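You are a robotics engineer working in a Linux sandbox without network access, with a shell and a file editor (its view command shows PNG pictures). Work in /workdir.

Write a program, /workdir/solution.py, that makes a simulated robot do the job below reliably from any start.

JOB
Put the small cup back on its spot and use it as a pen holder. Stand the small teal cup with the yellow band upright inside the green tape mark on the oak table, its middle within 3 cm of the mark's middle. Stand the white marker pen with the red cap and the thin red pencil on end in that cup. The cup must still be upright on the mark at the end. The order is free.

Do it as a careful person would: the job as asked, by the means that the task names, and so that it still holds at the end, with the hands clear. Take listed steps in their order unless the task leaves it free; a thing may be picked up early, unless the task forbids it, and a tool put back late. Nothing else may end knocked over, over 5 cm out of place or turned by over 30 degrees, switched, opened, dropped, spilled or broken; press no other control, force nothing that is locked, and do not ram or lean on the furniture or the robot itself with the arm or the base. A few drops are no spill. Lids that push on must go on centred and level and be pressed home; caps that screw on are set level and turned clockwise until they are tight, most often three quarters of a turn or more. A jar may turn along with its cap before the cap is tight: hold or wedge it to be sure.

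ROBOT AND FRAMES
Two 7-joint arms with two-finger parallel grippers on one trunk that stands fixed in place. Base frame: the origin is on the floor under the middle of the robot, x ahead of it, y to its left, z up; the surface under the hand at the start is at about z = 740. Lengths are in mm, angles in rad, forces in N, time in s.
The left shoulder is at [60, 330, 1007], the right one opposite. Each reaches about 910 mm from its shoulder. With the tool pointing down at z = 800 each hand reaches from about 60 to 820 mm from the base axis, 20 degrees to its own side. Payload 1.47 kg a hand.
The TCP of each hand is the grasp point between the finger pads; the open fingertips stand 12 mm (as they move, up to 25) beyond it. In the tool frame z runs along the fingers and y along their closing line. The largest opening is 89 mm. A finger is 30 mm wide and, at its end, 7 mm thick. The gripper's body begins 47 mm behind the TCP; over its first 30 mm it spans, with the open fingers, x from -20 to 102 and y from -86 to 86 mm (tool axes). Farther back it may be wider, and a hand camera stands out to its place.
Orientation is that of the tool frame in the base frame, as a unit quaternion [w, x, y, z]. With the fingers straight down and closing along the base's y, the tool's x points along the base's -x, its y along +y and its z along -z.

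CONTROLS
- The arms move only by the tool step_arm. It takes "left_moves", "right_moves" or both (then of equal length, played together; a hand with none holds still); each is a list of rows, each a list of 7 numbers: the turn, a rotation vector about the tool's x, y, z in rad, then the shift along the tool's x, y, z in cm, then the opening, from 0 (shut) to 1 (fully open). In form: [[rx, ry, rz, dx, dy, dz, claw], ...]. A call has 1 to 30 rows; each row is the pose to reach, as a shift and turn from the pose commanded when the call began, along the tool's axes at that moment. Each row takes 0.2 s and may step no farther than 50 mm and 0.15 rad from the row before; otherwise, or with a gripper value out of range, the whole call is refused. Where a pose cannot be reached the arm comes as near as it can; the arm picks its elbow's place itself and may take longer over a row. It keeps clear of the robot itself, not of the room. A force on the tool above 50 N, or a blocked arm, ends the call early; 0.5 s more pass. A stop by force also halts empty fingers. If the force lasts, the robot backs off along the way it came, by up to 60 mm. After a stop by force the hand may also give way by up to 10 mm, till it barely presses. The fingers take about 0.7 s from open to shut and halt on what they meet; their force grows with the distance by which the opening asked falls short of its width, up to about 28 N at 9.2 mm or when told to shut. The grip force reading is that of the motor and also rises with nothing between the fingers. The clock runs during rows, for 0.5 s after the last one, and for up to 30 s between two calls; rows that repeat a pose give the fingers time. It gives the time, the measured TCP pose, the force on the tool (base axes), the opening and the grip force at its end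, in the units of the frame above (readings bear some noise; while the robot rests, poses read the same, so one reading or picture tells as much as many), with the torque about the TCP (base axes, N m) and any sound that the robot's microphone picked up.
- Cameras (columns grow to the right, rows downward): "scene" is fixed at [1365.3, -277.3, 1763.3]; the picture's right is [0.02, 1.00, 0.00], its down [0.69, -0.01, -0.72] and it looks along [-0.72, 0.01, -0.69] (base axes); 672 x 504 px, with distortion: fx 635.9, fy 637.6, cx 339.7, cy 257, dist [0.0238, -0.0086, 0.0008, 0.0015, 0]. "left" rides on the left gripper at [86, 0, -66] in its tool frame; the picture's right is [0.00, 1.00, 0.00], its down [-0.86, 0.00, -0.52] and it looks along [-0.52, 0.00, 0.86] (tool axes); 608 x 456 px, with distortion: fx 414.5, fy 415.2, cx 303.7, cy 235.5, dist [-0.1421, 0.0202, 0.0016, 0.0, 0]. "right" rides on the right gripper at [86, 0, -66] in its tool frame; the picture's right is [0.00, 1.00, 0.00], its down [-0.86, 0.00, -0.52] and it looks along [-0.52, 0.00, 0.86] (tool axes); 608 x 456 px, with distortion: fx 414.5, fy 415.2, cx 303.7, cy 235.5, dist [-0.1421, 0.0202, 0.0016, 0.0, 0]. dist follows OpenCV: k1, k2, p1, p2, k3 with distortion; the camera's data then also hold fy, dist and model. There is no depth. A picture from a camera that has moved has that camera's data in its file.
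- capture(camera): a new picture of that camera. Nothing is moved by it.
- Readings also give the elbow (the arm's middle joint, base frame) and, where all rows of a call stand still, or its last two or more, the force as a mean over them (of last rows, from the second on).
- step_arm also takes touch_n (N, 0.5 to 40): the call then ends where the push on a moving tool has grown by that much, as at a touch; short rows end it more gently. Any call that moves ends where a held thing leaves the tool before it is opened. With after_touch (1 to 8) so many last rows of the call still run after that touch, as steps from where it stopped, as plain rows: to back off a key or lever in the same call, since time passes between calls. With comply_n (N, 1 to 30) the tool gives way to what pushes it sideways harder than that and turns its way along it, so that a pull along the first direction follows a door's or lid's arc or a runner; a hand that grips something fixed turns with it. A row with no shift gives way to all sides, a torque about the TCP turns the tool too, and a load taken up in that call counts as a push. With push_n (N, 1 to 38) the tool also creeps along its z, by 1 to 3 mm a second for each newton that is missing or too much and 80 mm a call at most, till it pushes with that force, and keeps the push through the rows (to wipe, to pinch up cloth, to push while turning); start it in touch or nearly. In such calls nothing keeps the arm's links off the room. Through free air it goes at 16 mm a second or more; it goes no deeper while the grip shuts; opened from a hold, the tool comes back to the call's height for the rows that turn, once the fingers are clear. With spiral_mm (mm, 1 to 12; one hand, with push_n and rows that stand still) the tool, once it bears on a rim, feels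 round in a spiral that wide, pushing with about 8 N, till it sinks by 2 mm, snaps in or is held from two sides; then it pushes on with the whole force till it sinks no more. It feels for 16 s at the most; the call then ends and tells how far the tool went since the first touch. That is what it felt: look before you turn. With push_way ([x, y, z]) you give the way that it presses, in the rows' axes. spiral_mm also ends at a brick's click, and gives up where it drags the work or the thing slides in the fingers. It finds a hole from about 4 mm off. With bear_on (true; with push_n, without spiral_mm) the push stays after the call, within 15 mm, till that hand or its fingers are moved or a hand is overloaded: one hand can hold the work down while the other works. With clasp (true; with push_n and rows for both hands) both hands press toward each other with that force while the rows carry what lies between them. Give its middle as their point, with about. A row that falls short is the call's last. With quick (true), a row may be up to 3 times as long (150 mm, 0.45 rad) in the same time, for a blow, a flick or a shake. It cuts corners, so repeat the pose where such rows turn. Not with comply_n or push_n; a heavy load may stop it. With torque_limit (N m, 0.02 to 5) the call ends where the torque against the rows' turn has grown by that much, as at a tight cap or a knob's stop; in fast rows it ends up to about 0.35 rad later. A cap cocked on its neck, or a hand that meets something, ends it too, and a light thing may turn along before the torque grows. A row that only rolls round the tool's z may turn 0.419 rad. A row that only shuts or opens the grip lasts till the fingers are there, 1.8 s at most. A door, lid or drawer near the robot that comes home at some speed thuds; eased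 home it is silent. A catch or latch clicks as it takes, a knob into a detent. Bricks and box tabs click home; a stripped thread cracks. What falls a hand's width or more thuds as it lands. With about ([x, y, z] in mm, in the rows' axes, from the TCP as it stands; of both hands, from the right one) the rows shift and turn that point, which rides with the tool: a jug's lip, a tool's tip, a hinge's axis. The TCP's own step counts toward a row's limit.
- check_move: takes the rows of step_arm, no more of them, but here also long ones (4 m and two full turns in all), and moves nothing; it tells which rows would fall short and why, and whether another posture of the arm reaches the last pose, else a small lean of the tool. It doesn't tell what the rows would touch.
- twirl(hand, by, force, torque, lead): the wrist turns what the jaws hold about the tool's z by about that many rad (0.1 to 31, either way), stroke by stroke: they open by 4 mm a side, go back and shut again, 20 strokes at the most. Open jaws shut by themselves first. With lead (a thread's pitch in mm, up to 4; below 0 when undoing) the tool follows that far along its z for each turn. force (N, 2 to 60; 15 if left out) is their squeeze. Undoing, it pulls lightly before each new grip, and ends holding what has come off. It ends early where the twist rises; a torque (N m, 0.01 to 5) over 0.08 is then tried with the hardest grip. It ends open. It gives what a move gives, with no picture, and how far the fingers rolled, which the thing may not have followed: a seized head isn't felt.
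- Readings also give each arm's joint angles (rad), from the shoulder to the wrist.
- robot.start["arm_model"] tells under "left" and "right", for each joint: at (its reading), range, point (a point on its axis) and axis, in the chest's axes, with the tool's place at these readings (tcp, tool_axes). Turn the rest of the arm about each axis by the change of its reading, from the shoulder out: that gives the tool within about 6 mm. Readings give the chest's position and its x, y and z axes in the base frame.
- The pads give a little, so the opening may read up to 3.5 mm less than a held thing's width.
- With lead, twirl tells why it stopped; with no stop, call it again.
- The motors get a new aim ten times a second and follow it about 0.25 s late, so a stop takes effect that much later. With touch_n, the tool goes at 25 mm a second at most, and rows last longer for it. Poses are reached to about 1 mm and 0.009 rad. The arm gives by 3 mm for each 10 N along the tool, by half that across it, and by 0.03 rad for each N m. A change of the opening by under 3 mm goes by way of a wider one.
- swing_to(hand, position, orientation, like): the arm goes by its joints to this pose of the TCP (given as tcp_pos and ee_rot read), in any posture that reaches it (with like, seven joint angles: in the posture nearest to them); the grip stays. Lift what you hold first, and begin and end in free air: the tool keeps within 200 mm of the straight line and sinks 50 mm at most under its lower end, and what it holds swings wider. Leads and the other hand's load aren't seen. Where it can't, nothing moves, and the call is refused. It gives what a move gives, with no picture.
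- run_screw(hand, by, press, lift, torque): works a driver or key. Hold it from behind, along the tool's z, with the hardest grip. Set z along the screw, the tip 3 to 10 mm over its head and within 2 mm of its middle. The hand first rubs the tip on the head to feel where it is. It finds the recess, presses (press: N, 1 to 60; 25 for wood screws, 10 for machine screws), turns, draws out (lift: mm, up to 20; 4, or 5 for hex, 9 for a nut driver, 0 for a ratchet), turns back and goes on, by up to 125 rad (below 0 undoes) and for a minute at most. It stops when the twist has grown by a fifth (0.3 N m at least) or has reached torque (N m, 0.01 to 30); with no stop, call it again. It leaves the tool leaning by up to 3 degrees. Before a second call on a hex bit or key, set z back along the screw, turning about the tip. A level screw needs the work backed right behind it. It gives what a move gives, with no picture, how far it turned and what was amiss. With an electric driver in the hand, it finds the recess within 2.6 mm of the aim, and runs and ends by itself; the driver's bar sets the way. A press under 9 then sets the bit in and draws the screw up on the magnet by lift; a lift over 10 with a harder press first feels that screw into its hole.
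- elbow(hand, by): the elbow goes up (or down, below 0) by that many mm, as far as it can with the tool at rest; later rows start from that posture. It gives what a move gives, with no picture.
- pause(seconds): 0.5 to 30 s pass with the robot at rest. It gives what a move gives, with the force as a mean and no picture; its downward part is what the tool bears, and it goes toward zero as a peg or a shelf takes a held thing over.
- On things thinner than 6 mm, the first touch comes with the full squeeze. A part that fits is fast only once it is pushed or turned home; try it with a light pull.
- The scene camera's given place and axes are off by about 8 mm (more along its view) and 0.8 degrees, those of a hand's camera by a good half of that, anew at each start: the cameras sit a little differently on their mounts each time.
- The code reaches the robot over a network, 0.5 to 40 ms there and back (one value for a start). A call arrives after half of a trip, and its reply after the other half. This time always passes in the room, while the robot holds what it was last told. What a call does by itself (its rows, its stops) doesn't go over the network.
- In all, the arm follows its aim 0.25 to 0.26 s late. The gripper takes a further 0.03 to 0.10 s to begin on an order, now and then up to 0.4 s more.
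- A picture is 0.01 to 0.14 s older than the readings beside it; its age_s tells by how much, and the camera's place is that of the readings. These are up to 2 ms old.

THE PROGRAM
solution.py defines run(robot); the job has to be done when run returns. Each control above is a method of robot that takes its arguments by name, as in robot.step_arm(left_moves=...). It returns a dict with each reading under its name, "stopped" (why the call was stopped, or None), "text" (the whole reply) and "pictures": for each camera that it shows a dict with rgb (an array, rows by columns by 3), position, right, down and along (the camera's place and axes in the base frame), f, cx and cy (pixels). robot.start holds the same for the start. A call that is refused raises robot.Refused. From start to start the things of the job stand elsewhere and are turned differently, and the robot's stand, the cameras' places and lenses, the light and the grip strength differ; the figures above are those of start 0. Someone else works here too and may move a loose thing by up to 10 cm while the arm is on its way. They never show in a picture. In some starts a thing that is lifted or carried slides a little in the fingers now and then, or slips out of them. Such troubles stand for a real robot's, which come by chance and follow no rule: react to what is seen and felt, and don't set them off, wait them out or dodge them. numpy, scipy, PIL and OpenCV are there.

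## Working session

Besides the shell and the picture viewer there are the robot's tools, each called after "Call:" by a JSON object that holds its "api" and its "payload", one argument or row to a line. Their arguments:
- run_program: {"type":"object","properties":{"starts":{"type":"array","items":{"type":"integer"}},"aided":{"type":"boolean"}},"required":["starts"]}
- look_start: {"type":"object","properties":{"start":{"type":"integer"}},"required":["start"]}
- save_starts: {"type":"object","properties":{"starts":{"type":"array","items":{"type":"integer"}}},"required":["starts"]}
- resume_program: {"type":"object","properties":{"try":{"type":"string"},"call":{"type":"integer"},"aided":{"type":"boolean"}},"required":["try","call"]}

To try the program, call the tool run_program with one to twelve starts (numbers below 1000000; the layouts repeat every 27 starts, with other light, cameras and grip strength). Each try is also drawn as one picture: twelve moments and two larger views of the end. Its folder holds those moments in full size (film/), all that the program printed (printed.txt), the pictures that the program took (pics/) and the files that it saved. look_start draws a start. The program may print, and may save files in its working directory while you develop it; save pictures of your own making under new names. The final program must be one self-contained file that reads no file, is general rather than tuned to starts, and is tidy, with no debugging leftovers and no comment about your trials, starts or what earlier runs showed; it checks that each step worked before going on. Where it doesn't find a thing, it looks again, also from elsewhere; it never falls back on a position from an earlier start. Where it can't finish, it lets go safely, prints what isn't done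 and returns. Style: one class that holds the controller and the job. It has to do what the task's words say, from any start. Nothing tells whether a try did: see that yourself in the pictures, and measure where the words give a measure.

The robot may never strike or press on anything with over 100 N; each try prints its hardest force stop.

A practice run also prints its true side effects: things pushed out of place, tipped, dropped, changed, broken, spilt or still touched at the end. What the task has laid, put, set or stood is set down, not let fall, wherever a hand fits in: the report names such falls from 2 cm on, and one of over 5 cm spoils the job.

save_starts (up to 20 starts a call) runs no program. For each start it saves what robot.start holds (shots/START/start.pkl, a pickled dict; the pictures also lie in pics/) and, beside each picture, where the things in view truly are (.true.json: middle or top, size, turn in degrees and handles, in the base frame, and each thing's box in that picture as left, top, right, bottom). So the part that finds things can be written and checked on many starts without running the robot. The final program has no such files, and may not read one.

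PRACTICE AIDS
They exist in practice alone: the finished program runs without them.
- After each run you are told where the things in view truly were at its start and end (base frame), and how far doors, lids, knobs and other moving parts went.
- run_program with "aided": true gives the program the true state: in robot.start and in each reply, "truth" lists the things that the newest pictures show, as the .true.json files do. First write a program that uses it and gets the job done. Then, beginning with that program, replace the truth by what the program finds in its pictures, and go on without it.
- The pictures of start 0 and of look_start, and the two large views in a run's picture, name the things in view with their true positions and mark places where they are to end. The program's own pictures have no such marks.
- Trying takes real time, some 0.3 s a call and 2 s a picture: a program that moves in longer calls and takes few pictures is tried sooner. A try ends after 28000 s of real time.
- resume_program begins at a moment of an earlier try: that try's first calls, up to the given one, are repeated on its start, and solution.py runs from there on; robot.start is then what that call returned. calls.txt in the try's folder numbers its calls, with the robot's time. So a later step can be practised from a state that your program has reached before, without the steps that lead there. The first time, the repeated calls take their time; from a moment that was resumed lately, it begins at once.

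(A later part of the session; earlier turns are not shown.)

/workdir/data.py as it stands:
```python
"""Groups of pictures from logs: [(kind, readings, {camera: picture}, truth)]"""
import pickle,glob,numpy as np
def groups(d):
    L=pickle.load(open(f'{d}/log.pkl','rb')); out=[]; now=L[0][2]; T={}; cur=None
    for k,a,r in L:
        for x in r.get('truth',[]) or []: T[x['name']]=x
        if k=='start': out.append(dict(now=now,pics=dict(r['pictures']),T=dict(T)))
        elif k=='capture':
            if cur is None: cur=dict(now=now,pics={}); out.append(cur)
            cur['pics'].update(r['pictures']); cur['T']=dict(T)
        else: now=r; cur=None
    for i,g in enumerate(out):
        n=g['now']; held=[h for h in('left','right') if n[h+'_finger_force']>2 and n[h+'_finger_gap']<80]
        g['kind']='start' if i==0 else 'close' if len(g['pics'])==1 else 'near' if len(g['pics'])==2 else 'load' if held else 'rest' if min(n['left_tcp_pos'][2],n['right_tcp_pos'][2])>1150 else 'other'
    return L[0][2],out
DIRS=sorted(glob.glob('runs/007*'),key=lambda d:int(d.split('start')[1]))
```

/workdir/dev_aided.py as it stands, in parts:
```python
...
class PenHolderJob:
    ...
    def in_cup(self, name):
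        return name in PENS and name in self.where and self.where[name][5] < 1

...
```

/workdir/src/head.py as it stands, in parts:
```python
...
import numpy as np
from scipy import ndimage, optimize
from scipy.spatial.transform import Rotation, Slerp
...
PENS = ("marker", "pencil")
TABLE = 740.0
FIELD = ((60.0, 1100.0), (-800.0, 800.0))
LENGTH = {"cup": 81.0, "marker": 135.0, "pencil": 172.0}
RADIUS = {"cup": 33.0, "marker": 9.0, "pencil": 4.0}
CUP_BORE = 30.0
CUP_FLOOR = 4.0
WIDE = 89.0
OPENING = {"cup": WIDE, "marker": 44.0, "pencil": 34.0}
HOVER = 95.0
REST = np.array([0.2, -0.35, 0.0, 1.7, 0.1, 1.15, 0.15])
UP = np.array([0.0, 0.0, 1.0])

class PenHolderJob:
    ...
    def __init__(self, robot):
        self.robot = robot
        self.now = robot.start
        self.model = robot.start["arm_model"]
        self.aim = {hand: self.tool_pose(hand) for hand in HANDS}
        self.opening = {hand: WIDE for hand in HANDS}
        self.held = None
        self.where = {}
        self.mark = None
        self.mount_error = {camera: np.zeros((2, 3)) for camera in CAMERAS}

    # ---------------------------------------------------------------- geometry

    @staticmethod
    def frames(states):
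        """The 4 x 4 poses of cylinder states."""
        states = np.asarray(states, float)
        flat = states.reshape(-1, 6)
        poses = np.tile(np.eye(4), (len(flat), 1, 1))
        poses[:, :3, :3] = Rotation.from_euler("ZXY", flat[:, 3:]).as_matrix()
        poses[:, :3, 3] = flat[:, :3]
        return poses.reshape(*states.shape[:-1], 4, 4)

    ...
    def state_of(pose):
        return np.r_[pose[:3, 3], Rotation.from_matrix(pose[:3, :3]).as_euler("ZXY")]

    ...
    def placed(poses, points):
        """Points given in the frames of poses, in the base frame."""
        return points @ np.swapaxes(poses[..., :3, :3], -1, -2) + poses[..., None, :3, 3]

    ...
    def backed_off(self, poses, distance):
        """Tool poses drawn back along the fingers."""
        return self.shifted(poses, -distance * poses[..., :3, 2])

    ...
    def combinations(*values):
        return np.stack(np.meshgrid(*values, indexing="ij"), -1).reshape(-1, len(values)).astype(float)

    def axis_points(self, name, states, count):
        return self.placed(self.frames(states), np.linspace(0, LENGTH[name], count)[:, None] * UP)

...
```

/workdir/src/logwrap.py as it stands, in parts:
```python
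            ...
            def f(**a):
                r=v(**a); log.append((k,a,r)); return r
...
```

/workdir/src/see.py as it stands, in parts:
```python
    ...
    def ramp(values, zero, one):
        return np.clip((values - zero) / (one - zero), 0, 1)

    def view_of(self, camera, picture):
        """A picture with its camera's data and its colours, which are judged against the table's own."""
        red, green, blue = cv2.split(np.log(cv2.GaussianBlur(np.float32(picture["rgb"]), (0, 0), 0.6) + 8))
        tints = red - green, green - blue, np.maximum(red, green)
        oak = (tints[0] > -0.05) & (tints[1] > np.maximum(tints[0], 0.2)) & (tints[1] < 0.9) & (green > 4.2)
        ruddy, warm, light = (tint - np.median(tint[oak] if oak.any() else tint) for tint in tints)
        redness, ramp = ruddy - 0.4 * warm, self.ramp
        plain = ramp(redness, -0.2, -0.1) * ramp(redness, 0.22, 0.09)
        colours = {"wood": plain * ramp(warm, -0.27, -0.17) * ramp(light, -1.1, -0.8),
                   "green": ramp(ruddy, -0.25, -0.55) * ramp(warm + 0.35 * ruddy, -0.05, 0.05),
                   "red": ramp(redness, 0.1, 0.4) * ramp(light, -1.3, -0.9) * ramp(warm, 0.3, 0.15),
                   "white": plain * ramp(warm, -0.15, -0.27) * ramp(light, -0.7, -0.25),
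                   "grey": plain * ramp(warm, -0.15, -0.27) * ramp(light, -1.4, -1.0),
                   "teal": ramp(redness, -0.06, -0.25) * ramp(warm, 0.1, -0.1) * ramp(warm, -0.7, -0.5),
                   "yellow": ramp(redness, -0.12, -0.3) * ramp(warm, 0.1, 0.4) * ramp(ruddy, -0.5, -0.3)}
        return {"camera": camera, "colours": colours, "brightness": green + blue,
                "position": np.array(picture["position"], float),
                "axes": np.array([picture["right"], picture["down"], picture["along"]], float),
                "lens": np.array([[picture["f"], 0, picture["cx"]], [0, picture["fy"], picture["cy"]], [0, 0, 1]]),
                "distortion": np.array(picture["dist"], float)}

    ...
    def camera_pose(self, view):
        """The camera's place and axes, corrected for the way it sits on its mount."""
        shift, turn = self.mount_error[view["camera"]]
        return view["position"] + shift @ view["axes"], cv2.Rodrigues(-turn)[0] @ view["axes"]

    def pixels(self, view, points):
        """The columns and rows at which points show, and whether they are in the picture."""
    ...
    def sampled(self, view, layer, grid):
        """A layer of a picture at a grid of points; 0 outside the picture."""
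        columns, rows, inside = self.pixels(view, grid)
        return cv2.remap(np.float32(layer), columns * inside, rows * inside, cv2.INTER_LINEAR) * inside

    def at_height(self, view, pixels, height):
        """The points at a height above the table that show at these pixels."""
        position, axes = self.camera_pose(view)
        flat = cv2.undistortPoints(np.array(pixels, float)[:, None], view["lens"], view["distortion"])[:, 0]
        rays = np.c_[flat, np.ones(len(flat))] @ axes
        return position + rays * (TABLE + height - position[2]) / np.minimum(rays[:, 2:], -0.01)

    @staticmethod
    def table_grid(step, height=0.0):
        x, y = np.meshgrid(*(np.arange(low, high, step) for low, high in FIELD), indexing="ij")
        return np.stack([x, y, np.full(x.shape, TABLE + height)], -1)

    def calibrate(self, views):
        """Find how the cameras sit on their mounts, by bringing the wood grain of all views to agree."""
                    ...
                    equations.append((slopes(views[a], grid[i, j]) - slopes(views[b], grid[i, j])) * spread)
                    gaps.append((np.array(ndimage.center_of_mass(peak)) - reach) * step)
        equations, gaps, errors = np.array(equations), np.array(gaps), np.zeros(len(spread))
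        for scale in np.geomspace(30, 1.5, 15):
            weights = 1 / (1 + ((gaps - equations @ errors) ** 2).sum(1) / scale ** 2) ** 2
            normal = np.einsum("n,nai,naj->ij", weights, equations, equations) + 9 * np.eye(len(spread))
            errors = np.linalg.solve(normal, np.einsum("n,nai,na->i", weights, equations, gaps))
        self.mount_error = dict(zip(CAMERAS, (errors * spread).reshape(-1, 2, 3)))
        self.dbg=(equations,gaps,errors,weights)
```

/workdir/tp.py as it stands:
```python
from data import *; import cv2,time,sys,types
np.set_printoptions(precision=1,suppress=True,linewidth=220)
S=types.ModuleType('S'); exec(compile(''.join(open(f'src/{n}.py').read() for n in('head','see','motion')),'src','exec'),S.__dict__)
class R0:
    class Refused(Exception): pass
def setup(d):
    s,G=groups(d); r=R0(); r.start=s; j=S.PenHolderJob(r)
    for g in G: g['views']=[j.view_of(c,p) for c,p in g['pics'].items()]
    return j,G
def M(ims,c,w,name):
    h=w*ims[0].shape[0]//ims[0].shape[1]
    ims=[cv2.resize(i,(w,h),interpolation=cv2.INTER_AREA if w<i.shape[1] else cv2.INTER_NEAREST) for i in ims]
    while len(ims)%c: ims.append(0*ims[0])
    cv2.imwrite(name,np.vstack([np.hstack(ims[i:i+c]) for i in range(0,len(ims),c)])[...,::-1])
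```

View /workdir/v/a.png

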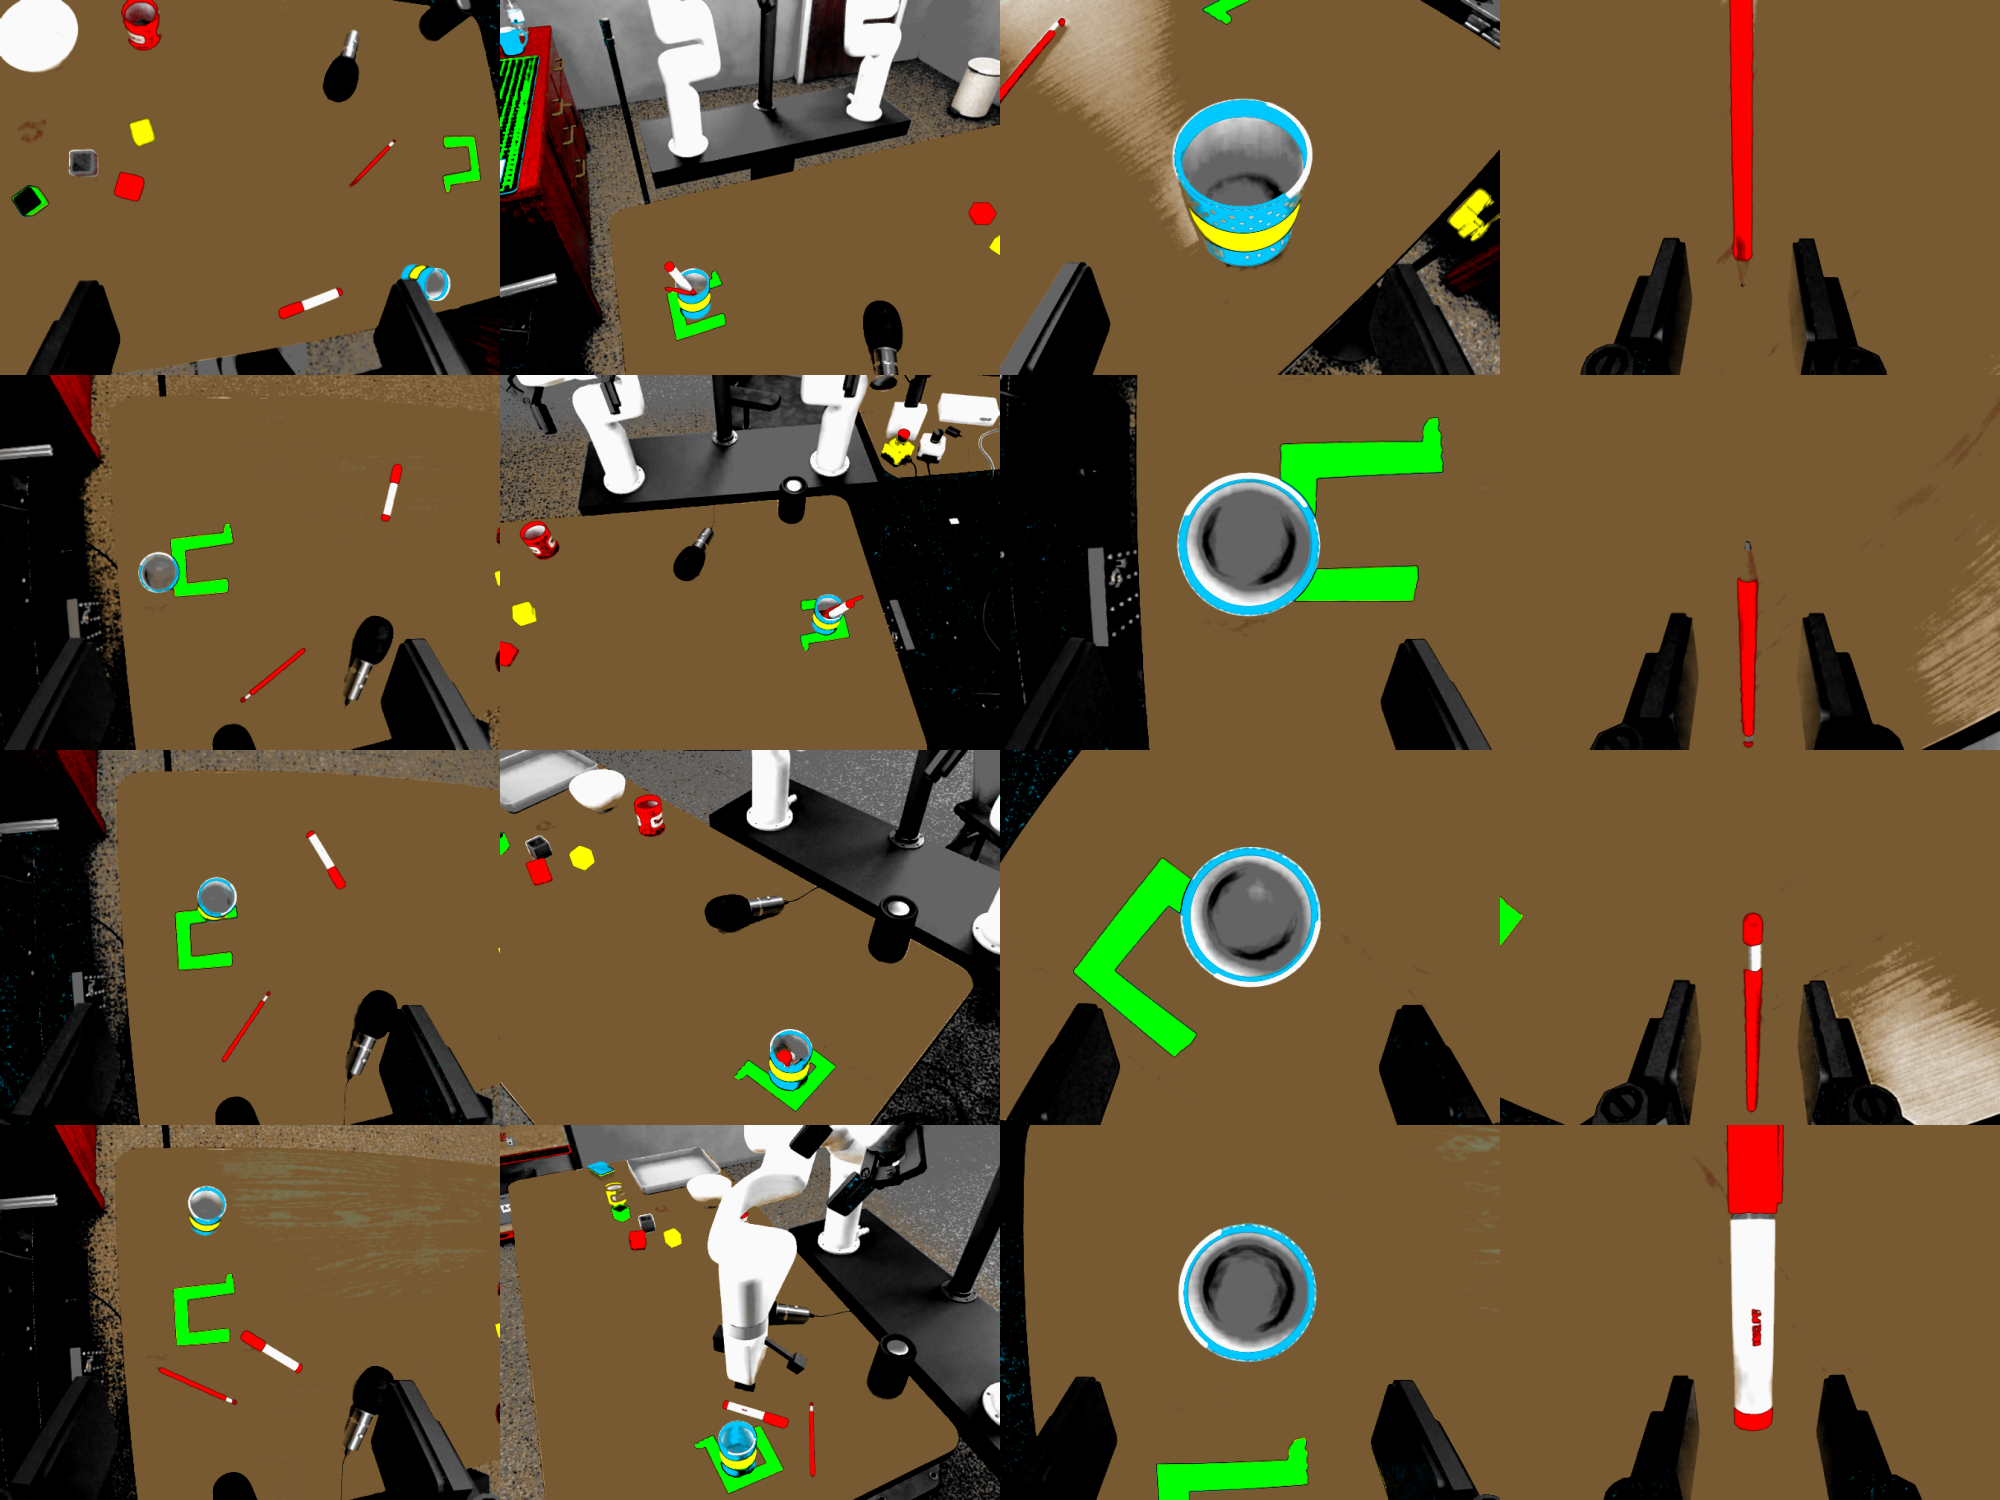

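```bash
cd /workdir && export OMP_NUM_THREADS=1 && python - <<'E'
s=open('src/head.py').read()
s=s.replace('''LENGTH = {"cup": 81.0, "marker": 135.0, "pencil": 172.0}
RADIUS = {"cup": 33.0, "marker": 9.0, "pencil": 4.0}
CUP_BORE = 30.0
''','''LENGTH = {"cup": 81.0, "marker": 135.0, "pencil": 172.0}
RADIUS = {"cup": 32.5, "marker": 8.7, "pencil": 3.8}
# The colour bands of each thing, as (upper end, paint).
BANDS = {"cup": ((28, "teal"), (55, "yellow"), (81, "teal")),
         "marker": ((8, "red"), (88, "white"), (135, "red")),
         "pencil": ((10, "red"), (24, "solid"), (160, "red"), (172, "any"))}
PAINTS = ("red", "white", "teal", "yellow", "solid", "any", "not red")
CUP_BORE = 31.0
''')
s=s.replace('''        self.mount_error =''','''        self.random = np.random.default_rng(0)
        self.skins = {name: self.skin(name) for name in BANDS}
        self.outline = None
        self.clutter = None
        self.tape = False
        self.mount_error =''')
open('src/head.py','w').write(s)
s=open('src/see.py').read()
a=s.index('        colours = {"wood"'); b=s.index('        return {"camera"')
s=s[:a]+'''        colours = {"wood": plain * ramp(warm, -0.27, -0.17) * ramp(light, -1.1, -0.8),
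                   "lit wood": plain * ramp(warm, -0.2, -0.1) * ramp(light, -0.5, -0.3),
                   "green": ramp(ruddy, -0.25, -0.55) * ramp(warm + 0.35 * ruddy, -0.05, 0.05),
                   "red": ramp(redness, 0.1, 0.4) * ramp(light, -1.3, -0.9) * ramp(warm, 0.25, 0.1),
                   "white": plain * ramp(warm, -0.2, -0.3) * ramp(light, -0.7, -0.25),
                   "teal": ramp(redness, -0.08, -0.25) * ramp(warm, 0.1, -0.1) * ramp(light, -1.6, -1.3),
                   "yellow": ramp(redness, -0.12, -0.3) * ramp(warm, 0.1, 0.4) * ramp(ruddy, -0.5, -0.3)}
        table = colours["table"] = np.maximum(colours["wood"], colours["green"])
        paints = [colours[paint] - table for paint in PAINTS[:4]] + [0.2 - 1.2 * table, 0 * table, -colours["red"]]
'''+s[b:]
s=s.replace('"colours": colours, "brightness"','"colours": colours, "paints": np.array(paints), "brightness"')
s=s.replace("        self.dbg=(equations,gaps,errors,weights)\n","")
open('src/see.py','w').write(s)
E
cat > src/find.py <<'E'

    # ----------------------------------------------------------- finding things

    def skin(self, name):
        """Patches of a thing's surface: places, normals as long as their share of the side view, and paints."""
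        length, radius = LENGTH[name], RADIUS[name]
        ends, paints = zip(*BANDS[name])
        paints = np.array([PAINTS.index(paint) for paint in paints])

        def spiral(count):
            turns = np.arange(count) * np.pi * (3 - np.sqrt(5))
            return (np.arange(count)[:, None] + 0.5) / count, np.c_[np.cos(turns), np.sin(turns), 0 * turns]

        share, outward = spiral(360)
        side = [paints[np.searchsorted(ends, length * along[:, 0])] for along in (share, 1 - share)]
        patches = [(radius * outward + length * share * UP, outward * np.pi / len(share), side)]
        share, outward = spiral(160 if name == "cup" else 16)
        for end in (0, 1):
            if name == "cup":
                face = [np.where(end * share[:, 0] > 0.8, PAINTS.index("teal"), PAINTS.index("solid"))] * 2
            else:
                face = np.repeat(paints[[-end, end - 1], None], len(share), 1)
            normal = (2 * end - 1) * UP * np.pi * radius / (2 * length * len(share))
            patches.append((radius * np.sqrt(share) * outward + end * length * UP, normal + 0 * outward, face))
        if name in PENS:  # a wider shell that speaks against broad red things
            share, outward = spiral(140)
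            for width, weight in ((radius, -0.6), (2 * radius + 5, 0.6 * (2 + 5 / radius))):
                patches.append((width * outward + length * share * UP, outward * np.pi * abs(weight) / len(share),
                                np.full((2, len(share)), PAINTS.index("not red") + (weight < 0))))
        places, normals, paints = zip(*patches)
        return np.concatenate(places), np.concatenate(normals), np.concatenate(paints, 1)

    def likeness(self, name, views, poses):
        """How well a thing at each pose, with either end as its foot, explains the views: about 1 per good view."""
        places, normals, paints = self.skins[name]
        points, normals = self.placed(poses, places), normals @ np.swapaxes(poses[:, :3, :3], 1, 2)
        total = 0
        for view in views:
            columns, rows, inside = self.pixels(view, points)
            sight = view["position"] - points
            facing = np.einsum("hpi,hpi->hp", normals, sight) / np.sqrt(np.einsum("hpi,hpi->hp", sight, sight))
            shown = view["paints"][paints[:, None], np.intp(rows * inside + 0.5), np.intp(columns * inside + 0.5)]
            total = total + (shown * (np.maximum(facing, 0) * inside)).sum(2)
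        return total.max(0)

    def fit(self, name, views, poses_of, seeds, spread):
        """Refine the best seeds, which poses_of turns into poses; gives the best likeness and its pose."""
        def likeness(values):
            parts = np.array_split(values, len(values) // 200 + 1)
            return np.concatenate([self.likeness(name, views, poses_of(part)) for part in parts])

        if not len(seeds):
            return 0.0, None
        best = seeds[np.argsort(-likeness(seeds))[:8]]
        for scale in np.geomspace(1, 0.08, 8):
            trials = np.repeat(best, 12, 0)
            trials = np.r_[best, trials + scale * np.array(spread) * self.random.normal(size=trials.shape)]
            scores = likeness(trials)
            best = trials[np.argsort(-scores)[:8]]
        return scores.max(), poses_of(best[:1])[0]

    def fit_resting(self, name, views, middles, headings, lean, height=0.0):
        """Fit a thing that stands or lies, about one of these middles and headings."""
        def poses_of(values):
            x, y, heading = values.T
            reach, level = np.sin(lean) * LENGTH[name] / 2, TABLE + height + np.sin(lean) * RADIUS[name]
            return self.frames(np.transpose(np.broadcast_arrays(
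                x - reach * np.cos(heading), y - reach * np.sin(heading), level, heading, 0, lean)))

        seeds = np.array([[*middle[:2], heading] for middle in middles for heading in headings])
        return self.fit(name, views, poses_of, seeds, (14, 14, 0.2 * lean) if name == "cup" else (8, 8, 0.08))

    def fit_in_cup(self, pen, views):
        """Fit a pen by where it stands on the cup's floor and where it passes its mouth."""
        def poses_of(values):
            spots, play = values.reshape(-1, 2, 2), CUP_BORE - RADIUS[pen]
            foot, mouth = np.swapaxes(spots / np.maximum(1, np.linalg.norm(spots, axis=2, keepdims=True) / play), 0, 1)
            x, y = (mouth - foot).T
            return self.frames(np.c_[self.where["cup"][:2] + foot, 0 * x + TABLE + CUP_FLOOR + 0.3 * RADIUS[pen],
                                     np.arctan2(y, x), 0 * x, np.arctan2(np.hypot(x, y), LENGTH["cup"] - CUP_FLOOR)])

        return self.fit(pen, views, poses_of, self.random.uniform(-CUP_BORE, CUP_BORE, (1200, 4)), (6, 6, 6, 6))

    def blobs(self, views, colour, height):
        """Places over the table at which patches of a colour show, if they are at that height."""
        places = []
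        for view in views:
            mask = np.uint8(cv2.blur(view["colours"][colour], (3, 3)) > 0.3)
            _, _, sizes, middles = cv2.connectedComponentsWithStats(mask)
            middles = middles[1:][sizes[1:, cv2.CC_STAT_AREA] > 25]
            for place in self.at_height(view, middles, height) if len(middles) else []:
                if self.table_distance(place) < 25 and all(np.linalg.norm(place - other) > 8 for other in places):
                    places.append(place)
        return places

    def find_cup(self, views):
        middles = [place for colour, height in (("teal", 70), ("yellow", 50)) for place in self.blobs(views, colour, height)]
        return [self.fit_resting("cup", views, middles, [0.0], 0.0),
                self.fit_resting("cup", views, middles, np.arange(-3, 3, 0.5), np.pi / 2)]

    def find_pen(self, pen, views):
        return [self.fit_resting(pen, views, self.blobs(views, "red" if pen == "pencil" else "white", RADIUS[pen]), np.arange(0, np.pi, 0.1), np.pi / 2),
                self.fit_in_cup(pen, views)]

    def find_table(self, views):
        """The table's outline, as the edges (normal, offset) of the hull of its wood."""
        grid = self.table_grid(CELL)
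        wood = np.any([ndimage.binary_opening(self.sampled(view, view["colours"]["lit wood"], grid) > 0.7, iterations=3)
                       for view in views], 0)
        labels, count = ndimage.label(wood)
        if not count:
            raise RuntimeError("the table isn't in sight")
        self.outline = ConvexHull(grid[labels == 1 + np.bincount(labels.ravel())[1:].argmax(), :2]).equations

    def table_distance(self, points):
        """How far points lie beyond the table's edge; below 0 over the table."""
        return (points[..., :2] @ self.outline[:, :2].T + self.outline[:, 2]).max(-1)
E
sed -i 's/^from scipy import ndimage, optimize/from scipy import ndimage\nfrom scipy.spatial import ConvexHull/; s/^FIELD = .*/&\nCELL = 6.0/' src/head.py
sed -i 's/-colours\["red"\]\]/-colours["red"], colours["red"]]/' src/see.py
sed -i "s/('head','see','motion')/('head','see','find','motion')/" tp.py
cat >> tp.py <<'E'
N={'cup':'small cup','marker':'marker pen','pencil':'pencil'}
def err(n,pose,T):
    if pose is None: return None
    x=T[N[n]]; c=pose[:3,3]+pose[:3,2]*S.LENGTH[n]/2; d=c-x['centre']
    if n=='cup': return d[:2]
    a=np.radians(x['yaw']); h=np.degrees(np.arctan2(pose[1,2],pose[0,2]))
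    e=[d[:2]@[np.cos(a),np.sin(a)],d[:2]@[-np.sin(a),np.cos(a)],(h-x['yaw']+90)%180-90]
    if x['centre'][2]>770: e+=[d[2],np.degrees(np.arcsin(pose[2,2]))-x['tilt']]
    return np.array(e)
E
cat > t11.py <<'E'
from tp import *
for d in DIRS[int(sys.argv[1])::2]:
    j,G=setup(d); V=G[0]['views']+G[1]['views']+G[2]['views']; j.calibrate(V); j.find_table(V)
    g=j.table_grid(6); k=j.table_distance(g)<0; print(d,g[k].min(0)[:2],g[k].max(0)[:2])
    R=[g for g in G if g['kind']=='rest']
    for g in [R[0]]+R[-2:]:
        t=time.time(); V=g['views']+(G[1]['views'] if g is R[0] else []); o=[]
        for n in N:
            F=j.find_cup(V) if n=='cup' else j.find_pen(n,V); b=max(F,key=lambda f:f[0]); j.where[n]=j.state_of(b[1])
            o+=[n[0],[round(float(f[0]),2) for f in F],err(n,b[1],g['T'])]
        print('  ',*o,round(time.time()-t,1))
E
python t11.py 0 > f1.txt & python t11.py 1 > f2.txt; wait; cat f1.txt f2.txt
```

```text
runs/007_start0 [ 198. -590.] [942. 658.]
   c [1.96, 0.66] [-0.9 -0.5] m [4.04, 0.36] [-0.1  1.   0. ] p [1.89, 0.06] [-1.   1.1  0.2] 2.0
   c [1.19, 0.19] [-0.5 -0.1] m [1.17, 0.87] [-475.5  899.6   17.7  -63.3  -79. ] p [1.87, 0.18] [-0.1  0.8  0.3] 1.1
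   c [1.26, 0.19] [ 0.6 -1. ] m [1.17, 0.73] [-506.   882.9   19.8  -62.3  -76. ] p [0.03, 0.31] [-14.6   0.9  62.6   4.    9.3] 1.2
runs/007_start2 [ 258. -632.] [1002.  388.]
   c [1.23, -0.12] [-0.3  0.3] m [2.51, 0.03] [-1.3  2.  -1.1] p [2.46, -0.09] [-1.5 -0.9  0.1] 2.3
   c [1.24, 0.14] [-1.1  0.2] m [0.2, 0.89] [  1.1  -0.  -11.4   2.1  -0.5] p [1.44, 0.21] [ 0.7 -1.4  0.3] 1.1
   c [1.22, 0.11] [-0.8  0.2] m [0.19, 0.75] [ -1.2  -0.7   2.7   0.2 -22.7] p [0.06, 0.93] [ 0.4  0.4 -0.2 -0.1 -1.2] 1.1
runs/007_start6 [ 210. -794.] [948. 394.]
   c [0.95, -0.22] [0.1 2.2] m [2.57, 0.08] [ 2.4  0.6 -0.5] p [3.01, -0.08] [ 0.6  0.7 -0.2] 2.1
   c [1.07, 0.0] [0.  1.6] m [0.59, 1.47] [ 1.3  3.3 -2.2 -1.1 -1.4] p [1.74, 0.3] [-2.5  0.6 -0.1] 1.2
   c [1.14, 0.04] [0.7 2.1] m [0.59, 1.33] [ 2.2  4.6 -7.2 -0.4 -3. ] p [0.11, 0.49] [-2.2 -0.7  0.7 -0.5 -3.7] 1.4
runs/007_start9 [ 204. -668.] [954. 340.]
   c [1.52, -0.16] [-1.3 -0.7] m [2.4, 0.15] [-1.3  0.6  0.8] p [2.97, 0.01] [ 1.7 -1.5 -0. ] 2.2
   c [0.76, -0.27] [-0.4 -0.1] m [0.15, 1.31] [  2.4  -1.   -2.4  -1.5 -10.3] p [1.55, 0.29] [ 1.1 -2.   0.6] 1.4
   c [0.87, -0.2] [-0.6 -1. ] m [0.15, 1.13] [ 2.  -0.1 -0.8 -0.1 -8.3] p [0.03, 0.84] [-1.7  0.6  1.2 -1.5 -1. ] 1.4
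runs/007_start15 [ 204. -794.] [948. 340.]
   c [1.18, -0.0] [-1.4  0.2] m [2.53, 0.0] [-0.3  0.7 -0.6] p [3.27, -0.15] [ 1.7  0.6 -0.1] 2.4
   c [1.04, -0.06] [-0.9  0.5] m [0.17, 1.06] [ 0.4  4.9 -8.7 -1.8 -0.9] p [1.93, 0.16] [ 0.7  0.3 -0.3] 1.4
   c [1.06, -0.07] [-1.2  0.5] m [0.19, 1.1] [ 1.7  4.2 -4.  -0.8  1. ] p [0.18, 0.32] [-2.6  0.3  0.5  2.1  0.4] 1.5
runs/007_start18 [ 204. -740.] [948. 340.]
   c [1.21, -0.03] [-1.3  1.4] m [2.43, -0.01] [-2.7 -0.2  0.4] p [2.5, -0.22] [-2.1  1.2  0.3] 2.1
   c [1.44, 0.3] [-0.6  2.2] m [0.06, 1.42] [-1.  -1.4 -1.5 -0.8  0.5] p [1.5, 0.31] [-2.9  0.8  0.2] 1.4
   c [1.45, 0.3] [-0.7  2.6] m [0.07, 1.16] [-2.  -0.9 -1.4 -0.7  0.7] p [0.13, 0.89] [-2.5 -3.2 -1.9  0.5  1.6] 1.2
runs/007_start1 [ 252. -542.] [1002.  646.]
   c [1.92, 0.04] [ 1.4 -0.1] m [4.19, 0.02] [-2.6  1.6  0.1] p [3.34, -0.0] [-0.3  1.7  0.4] 2.1
   c [0.83, -0.27] [1.7 0.4] m [1.18, 1.07] [-588.7  828.9   20.4  -62.3  -70. ] p [1.88, 0.27] [-1.1  1.   0.6] 1.2
   c [0.86, -0.23] [ 2.5 -0.8] m [1.17, 0.96] [-556.4  848.2   20.   -62.3  -69. ] p [0.0, 0.97] [ -0.1  -1.8  -0.    0.3 -17.2] 1.1
runs/007_start3 [ 300. -590.] [1044.  706.]
   c [2.21, 0.31] [-1.3  0.5] m [4.21, 0.18] [0.1 1.9 0.1] p [1.78, 0.03] [ 0.2 -0.3  0.2] 2.2
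   c [1.44, 0.21] [-1.  -0.1] m [1.17, 1.23] [-0.9  1.4 -1.4 -0.6 -0.1] p [1.73, 0.26] [ 0.8 -0.   0.1] 1.3
   c [1.45, 0.23] [-0.1  0.1] m [1.17, 1.01] [1054.   -29.    68.4  -62.3  -71. ] p [-0.15, 0.76] [-0.6 -0.1 -0.4  0.2 -3.9] 1.2
runs/007_start7 [ 252. -542.] [996. 628.]
   c [1.64, -0.0] [ 1.6 -1. ] m [3.41, 0.13] [0.6 1.7 0.2] p [1.88, -0.04] [1.  1.4 0.2] 2.1
   c [1.09, -0.04] [ 1.1 -0.5] m [1.17, 1.08] [-457.1  893.6   16.1  -62.3  -70. ] p [1.76, 0.26] [ 1.9  0.9 -0.2] 1.3
   c [1.11, -0.0] [ 0.8 -1.1] m [1.17, 0.95] [-565.6  833.6   18.9  -62.3  -70. ] p [-0.34, 0.42] [-1.4 -0.6  2.1 -0.2 -3.6] 1.3
runs/007_start10 [ 210. -650.] [954. 388.]
   c [1.3, 0.06] [-0.7 -0.8] m [2.65, 0.07] [-1.6  1.2  0. ] p [2.37, -0.11] [-1.2 -1.3  0.1] 2.1
   c [1.08, -0.06] [ 0.1 -1.2] m [0.3, 1.47] [-0.9  1.4 -0.8 -0.   2.5] p [1.58, 0.24] [-0.8 -1.8 -0.1] 1.4
   c [1.15, -0.02] [ 0.2 -1.3] m [0.1, 1.42] [ 0.2  3.  -5.8 -0.2  2.1] p [0.14, 0.58] [ 0.1  1.1 -0.7  0.4  0.9] 1.5
runs/007_start17 [ 204. -794.] [948. 340.]
   c [1.22, 0.16] [-1.5  1.4] m [4.24, -0.03] [-1.1  2.2  0.1] p [3.27, -0.19] [2.1 1.3 0.5] 2.1
   c [1.22, 0.16] [-1.   1.1] m [4.2, -0.03] [-0.9  2.2  0. ] p [3.3, -0.18] [-0.9  1.2  0.4] 2.1
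   c [0.81, -0.14] [-0.8  1.2] m [2.49, -0.04] [-0.6  2.6  0.8] p [1.96, -0.12] [0.4 1.2 0.4] 1.4
runs/007_start21 [ 210. -764.] [948. 340.]
   c [1.5, -0.18] [0.1 1.6] m [2.46, 0.15] [-1.2  2.1  0.3] p [1.96, 0.0] [-0.9 -1.  -0.2] 2.5
   c [1.13, -0.02] [0.2 1.7] m [0.53, 1.04] [ 1.4  3.  75.1  2.1 -2.2] p [2.02, 0.26] [-0.1  0.   0.4] 1.4
   c [1.18, 0.03] [0.1 2. ] m [0.53, 0.87] [ -1.4  -1.3   4.8  -0.1 -19.6] p [0.02, 0.71] [ 1.7  2.4 -2.7 -0.5 -2.7] 1.2
```

```bash
cd /workdir && export OMP_NUM_THREADS=1 && python - <<'E'
s=open('src/head.py').read()
s=s.replace('''((10, "red"), (24, "solid"), (160, "red"), (172, "any"))}
PAINTS = ("red", "white", "teal", "yellow", "solid", "any", "not red")
''','''((10, "red"), (24, "white"), (160, "red"), (172, "other"))}
PAINTS = ("red", "white", "teal", "yellow", "other")
MARK_SIZE = (90.0, 104.0)
''')
open('src/head.py','w').write(s)
s=open('src/see.py').read()
a=s.index('        table = colours["table"]'); b=s.index('        return {"camera"')
s=s[:a]+'''        colours["table"] = np.maximum(colours["wood"], colours["green"])
        colours["other"] = 0.15 * (1 - colours["table"])
'''+s[b:]
s=s.replace('"paints": np.array(paints), ','')
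open('src/see.py','w').write(s)
E
cat > src/find.py <<'E'

    # --------------------------------------------------------------- the table

    def find_table(self, views):
        """The table's outline, as the edges (normal, offset) of the hull of its wood."""
        grid = self.table_grid(CELL)
        wood = [self.sampled(view, view["colours"]["lit wood"], grid) > 0.7 for view in views]
        labels, count = ndimage.label(np.any([ndimage.binary_opening(mask, iterations=3) for mask in wood], 0))
        if not count:
            raise RuntimeError("the table isn't in sight")
        self.outline = ConvexHull(grid[labels == 1 + np.bincount(labels.ravel())[1:].argmax(), :2]).equations

    def table_distance(self, points):
        """How far points lie beyond the table's edge; below 0 over the table."""
        return (points[..., :2] @ self.outline[:, :2].T + self.outline[:, 2]).max(-1)

    def find_mark(self, views):
        """The middle of the open green frame. Tape once seen is kept, since the cup may hide some of it."""
        grid = self.table_grid(2.0)
        green, wood = (np.max([self.sampled(view, view["colours"][colour], grid) for view in views], 0)
                       for colour in ("green", "lit wood"))
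        self.tape |= ndimage.binary_opening((green > 0.6) & (wood < 0.9), iterations=2)
        labels, count = ndimage.label(ndimage.maximum_filter(self.tape, 34))
        self.mark, least = None, 45.0
        for label in range(1, count + 1):
            points = np.float32(grid[self.tape & (labels == label), :2])
            middle, size, _ = cv2.minAreaRect(points)
            misfit = np.abs(np.sort(size) - MARK_SIZE).sum()
            if misfit < least and 4 * len(points) < 0.7 * np.prod(size) and self.table_distance(points).max() < 0:
                self.mark, least = np.array(middle), misfit

    def map_clutter(self, views):
        """Map the other things on the table: they fill the space through which no view sees the table."""
        def hidden(points):
            return np.max([self.sampled(view, view["colours"]["table"], points) for view in views], 0) < 0.7

        grid = self.table_grid(CELL)
        beside = np.full(grid.shape[:2], np.inf)
        for name, state in self.where.items():
            if not self.in_cup(name):
                for point in self.axis_points(name, state, 16):
                    beside = np.minimum(beside, np.linalg.norm(grid[..., :2] - point[:2], axis=2) - RADIUS[name])
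        feet = hidden(grid) & (beside > 12) & (self.table_distance(grid) < -2 * CELL)
        feet = ndimage.binary_opening(feet, np.ones((2, 2)))
        feet = ndimage.binary_propagation(feet & (beside > 45), mask=feet)
        near = (ndimage.distance_transform_edt(~feet, CELL) <= 30) & (beside > 12)
        tops = np.full(near.shape, -1.0)
        for height in np.arange(0, TALLEST, CELL):
            tops[near & hidden(grid + height * UP)] = height
        free = np.arange(0, TALLEST + 100, CELL) > tops[..., None]
        free[0, 0, 0] = False
        self.clutter = ndimage.distance_transform_edt(free, CELL) - CELL / 2

    def clutter_distance(self, points):
        cells = (points - [FIELD[0][0], FIELD[1][0], TABLE]) / CELL
        return ndimage.map_coordinates(self.clutter, np.moveaxis(cells, -1, 0), order=1, mode="nearest")

    # ------------------------------------------------------ the cup and the pens

    @staticmethod
    def skin(name):
        """Patches of a thing's surface: place, normal, paint (with either end as the foot) and two weights.

        A patch counts for the thing where a picture shows its paint, and against it where that shows the table.
        """
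        length, radius = LENGTH[name], RADIUS[name]
        ends = [end for end, _ in BANDS[name]]
        paints = np.array([PAINTS.index(paint) for _, paint in BANDS[name]])
        places, normals, painted, weights = [], [], [], []

        def spiral(count):
            turns = np.arange(count) * np.pi * (3 - np.sqrt(5))
            return (np.arange(count) + 0.5) / count, np.c_[np.cos(turns), np.sin(turns), np.zeros(count)]

        def add(place, normal, paint, area, weight):
            places.append(place)
            normals.append(np.broadcast_to(normal, place.shape))
            painted.append(np.broadcast_to(paint, (2, len(place))))
            weights.append(np.outer(weight, np.full(len(place), area / (2 * radius * length * len(place)))))

        # Round a pen lies a wider shell in which its paint counts against it, so that broad things don't pass.
        shells = [(radius, (1.0, 1.0))] if name == "cup" else [(radius, (1.6, 1.0)), (2 * radius + 5, (-0.6, 0.0))]
        share, outward = spiral(320 if name == "cup" else 220)
        for width, weight in shells:
            side = paints[np.searchsorted(ends, length * np.array([share, 1 - share]))]
            add(width * outward + np.outer(length * share, UP), outward, side, 2 * np.pi * width * length, weight)
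        share, outward = spiral(200 if name == "cup" else 16)
        for end in (0, 1):
            face = paints[[-end, end - 1], None]
            if name == "cup":
                face = np.where(share > 0.8, face, PAINTS.index("other"))
            add(radius * np.sqrt(share)[:, None] * outward + end * length * UP, (2 * end - 1) * UP, face,
                np.pi * radius ** 2, (1.0, 1.0))
        return np.vstack(places), np.vstack(normals), np.hstack(painted), np.hstack(weights)

    def likeness(self, name, views, poses):
        """How well a thing at each of these poses explains the views: up to about 1 for each view."""
        places, normals, paints, (paint_weights, table_weights) = self.skins[name]
        points, normals = self.placed(poses, places), normals @ np.swapaxes(poses[:, :3, :3], 1, 2)
        total = np.zeros((2, len(poses)))
        for view in views:
            columns, rows, inside = self.pixels(view, points)
            columns, rows = np.intp(columns * inside + 0.5), np.intp(rows * inside + 0.5)
            sight = view["position"] - points
            facing = np.einsum("hpi,hpi->hp", normals, sight) / np.sqrt(np.einsum("hpi,hpi->hp", sight, sight))
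            layers = np.array([view["colours"][paint] for paint in PAINTS])
            votes = (paint_weights * layers[paints[:, None], rows, columns]
                     - table_weights * view["colours"]["table"][rows, columns])
            total += (votes * (np.maximum(facing, 0) * inside)).sum(2)
        return total.max(0)

    def fit(self, name, views, poses_of, seeds, spread):
        """Refine the best seeds, which poses_of turns into poses; gives the best likeness and its pose."""
        def likeness(values):
            parts = np.array_split(values, len(values) // 200 + 1)
            return np.concatenate([self.likeness(name, views, poses_of(part)) for part in parts])

        if not len(seeds):
            return 0.0, None
        best = seeds[np.argsort(-likeness(seeds))[:8]]
        for scale in np.geomspace(1, 0.08, 9):
            trials = np.repeat(best, 14, 0)
            trials = np.r_[best, trials + scale * np.array(spread) * self.random.normal(size=trials.shape)]
            scores = likeness(trials)
            best = trials[np.argsort(-scores)[:8]]
        return scores.max(), poses_of(best[:1])[0]

    def fit_standing(self, views, places):
        def poses_of(values):
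            return self.frames(np.c_[values, np.tile([TABLE, 0, 0, 0], (len(values), 1))])

        around = self.combinations((0, -20, 20), (0, -20, 20))
        return self.fit("cup", views, poses_of, (places[:, None] + around).reshape(-1, 2), (10, 10))

    def fit_lying(self, name, views, places, height=0.0):
        """Fit a thing that lies level, on the table or that much higher, with its axis over one of the places."""
        def poses_of(values):
            x, y, heading, reach = values.T
            foot = x - reach * np.cos(heading), y - reach * np.sin(heading), TABLE + height + RADIUS[name]
            return self.frames(np.transpose(np.broadcast_arrays(*foot, heading, 0, np.pi / 2)))

        slim = RADIUS[name] / LENGTH[name]
        headings = np.arange(0, 2 * np.pi if name == "cup" else np.pi, 0.06 + 1.2 * slim)
        seeds = self.combinations(range(len(places)), headings, LENGTH[name] * np.array([0.2, 0.5, 0.8]))
        seeds = np.c_[places[seeds[:, 0].astype(int)], seeds[:, 1:]]
        return self.fit(name, views, poses_of, seeds, (2 + 20 * slim, 2 + 20 * slim, 0.04 + 0.5 * slim, 14))

    def fit_in_cup(self, pen, views):
        """Fit a pen by where it stands on the cup's floor and where it passes its mouth."""
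        def poses_of(values):
            spots = values.reshape(-1, 2, 2)
            spots = spots / np.maximum(1, np.linalg.norm(spots, axis=2, keepdims=True) / (CUP_BORE - RADIUS[pen]))
            foot = *(self.where["cup"][:2] + spots[:, 0]).T, TABLE + CUP_FLOOR + 0.3 * RADIUS[pen]
            x, y = (spots[:, 1] - spots[:, 0]).T
            lean = np.arctan2(np.hypot(x, y), LENGTH["cup"] - CUP_FLOOR)
            return self.frames(np.transpose(np.broadcast_arrays(*foot, np.arctan2(y, x), 0, lean)))

        return self.fit(pen, views, poses_of, self.random.uniform(-CUP_BORE, CUP_BORE, (2000, 4)), (6, 6, 6, 6))

    def fit_held(self, views):
        """Fit the held pen, which can only have slid or turned in the plane of the pads."""
        def poses_of(values):
            return pads @ self.frames(values) @ np.linalg.inv(pads) @ self.aim[hand] @ np.linalg.inv(grip)

        name, hand, grip = self.held
        pads, spread = self.backed_off(self.aim[hand], -18), np.array([6, 0, 3, 0, 0, 0.1])
        return self.fit(name, views, poses_of, 2 * spread * self.random.normal(size=(500, 6)), spread)

    def blobs(self, views, colours, height):
        """Places over the table at which patches of these colours show, if they are at that height."""
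        places = np.zeros((0, 2))
        for view, colour in itertools.product(views, colours):
            mask = np.uint8(cv2.blur(view["colours"][colour], (3, 3)) > 0.3)
            _, _, sizes, middles = cv2.connectedComponentsWithStats(mask)
            for middle in middles[1:][sizes[1:, cv2.CC_STAT_AREA] > 25]:
                place = self.at_height(view, middle, height)[:2]
                if self.table_distance(place) < 25 and np.all(np.linalg.norm(places - place, axis=1) > 8):
                    places = np.vstack([places, place])
        return places

    def blank_marker(self, views):
        """Take the marker's red out of the views, so that it can't pass for the pencil."""
        for view in views if "marker" in self.where else []:
            skin = self.placed(self.frames(self.where["marker"]), self.skins["marker"][0] * [1, 1, 1])
            columns, rows, inside = self.pixels(view, skin[self.skins["marker"][3][1] > 0])
            if inside.any():
                hull = cv2.convexHull(np.int32(np.c_[columns, rows][inside].round()))
                cv2.fillConvexPoly(view["colours"]["red"], hull, 0)
                cv2.polylines(view["colours"]["red"], [hull], True, 0, 4)

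    def fits(self, name, views):
        if name == "cup":
            places = self.blobs(views, ("teal", "yellow"), 55)
            return [self.fit_standing(views, places), self.fit_lying(name, views, places)]
        if name == "pencil":
            self.blank_marker(views)
        fits = [self.fit_lying(name, views, self.blobs(views, ["red"], RADIUS[name]))]
        if "cup" in self.where and self.where["cup"][5] < 1:
            places = self.blobs(views, ["red"], LENGTH["cup"] + RADIUS[name])
            places = places[np.linalg.norm(places - self.where["cup"][:2], axis=1) < 80]
            fits += [self.fit_in_cup(name, views), self.fit_lying(name, views, places, LENGTH["cup"])]
        return fits
E
python - <<'E'
s=open('/workdir/src/see.py').read()
a=s.index('    def at_height'); b=s.index('    @staticmethod\n    def table_grid')
s=s[:a]+'''    def at_height(self, view, pixel, height):
        """The point at a height above the table that shows at a pixel."""
        position, axes = self.camera_pose(view)
        ray = np.r_[cv2.undistortPoints(np.array([[pixel]], float), view["lens"], view["distortion"])[0, 0], 1] @ axes
        return position + ray * (TABLE + height - position[2]) / min(ray[2], -0.01)

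'''+s[b:]
s=s.replace("def table_grid(step, height=0.0)","def table_grid(step)").replace("np.full(x.shape, TABLE + height)","np.full(x.shape, TABLE)")
open('/workdir/src/see.py','w').write(s)
s=open('/workdir/tp.py').read()
s=s.replace("np.degrees(np.arcsin(pose[2,2]))-x['tilt']","S.LENGTH[n]*abs(pose[2,2])+2*S.RADIUS[n]*np.hypot(*pose[:2,2])-np.diff(x['foot_top_z'])[0]")
open('/workdir/tp.py','w').write(s)
E
sed -i 's/^CELL = 6.0/&\nTALLEST = 160.0/' src/head.py
cat > t11.py <<'E'
from tp import *
ims=[]
for d in DIRS[int(sys.argv[1])::2]:
    j,G=setup(d); V=G[0]['views']+G[1]['views']+G[2]['views']; j.calibrate(V); j.find_table(V); print(d)
    R=[g for g in G if g['kind']=='rest']
    for g in [R[0]]+R[1:][-2:]:
        t=time.time(); V=g['views']+(G[1]['views'] if g is R[0] else []); o=[]; j.find_mark(V)
        for n in N:
            F=j.fits(n,V); b=max(F,key=lambda f:f[0]); j.where[n]=j.state_of(b[1])
            o+=[n[0],[round(float(f[0]),2) for f in F],err(n,b[1],g['T'])]
        if g is R[0]:
            j.map_clutter(V); top=(j.clutter<0).sum(2)*6; im=cv2.applyColorMap(np.uint8(top*1.5),cv2.COLORMAP_JET)[...,::-1].copy(); im[top==0]=(j.table_distance(j.table_grid(6))<0)[top==0,None]*90; ims.append(im[::-1,::-1].copy())
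        print('  ',j.mark-G[2]['T']['green tape mark']['top'][:2],*o,round(time.time()-t,1))
M(ims,3,534,f'v/c{sys.argv[1]}.png')
E
python t11.py 0 > f1.txt & python t11.py 1 > f2.txt; wait; cat f1.txt f2.txt; python -c "
import cv2,numpy as np; cv2.imwrite('v/a.png',np.vstack([cv2.imread(f'v/c{i}.png') for i in (0,1)]))"
```

```text
runs/007_start0
runs/007_start1Traceback (most recent call last):
  File "/workdir/t11.py", line 13, in <module>
    print('  ',j.mark-G[2]['T']['green tape mark']['top'][:2],*o,round(time.time()-t,1))
               ~~~~~~^~~~~~~~~~~~~~~~~~~~~~~~~~~~~~~~~~~~~~~~
TypeError: unsupported operand type(s) for -: 'NoneType' and 'list'
Traceback (most recent call last):
  File "/workdir/t11.py", line 13, in <module>
    print('  ',j.mark-G[2]['T']['green tape mark']['top'][:2],*o,round(time.time()-t,1))
               ~~~~~~^~~~~~~~~~~~~~~~~~~~~~~~~~~~~~~~~~~~~~~~
TypeError: unsupported operand type(s) for -: 'NoneType' and 'list'
[ WARN:0@0.014] global loadsave.cpp:275 findDecoder imread_('v/c0.png'): can't open/read file: check file path/integrity
[ WARN:0@0.014] global loadsave.cpp:275 findDecoder imread_('v/c1.png'): can't open/read file: check file path/integrity
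Traceback (most recent call last):
  File "<string>", line 2, in <module>
    import cv2,numpy as np; cv2.imwrite('v/a.png',np.vstack([cv2.imread(f'v/c{i}.png') for i in (0,1)]))
                            ~~~~~~~~~~~^^^^^^^^^^^^^^^^^^^^^^^^^^^^^^^^^^^^^^^^^^^^^^^^^^^^^^^^^^^^^^^^^
cv2.error: OpenCV(4.12.0) :-1: error: (-5:Bad argument) in function 'imwrite'
> Overload resolution failed:
>  - img data type = object is not supported
>  - Expected Ptr<cv::UMat> for argument 'img'
```

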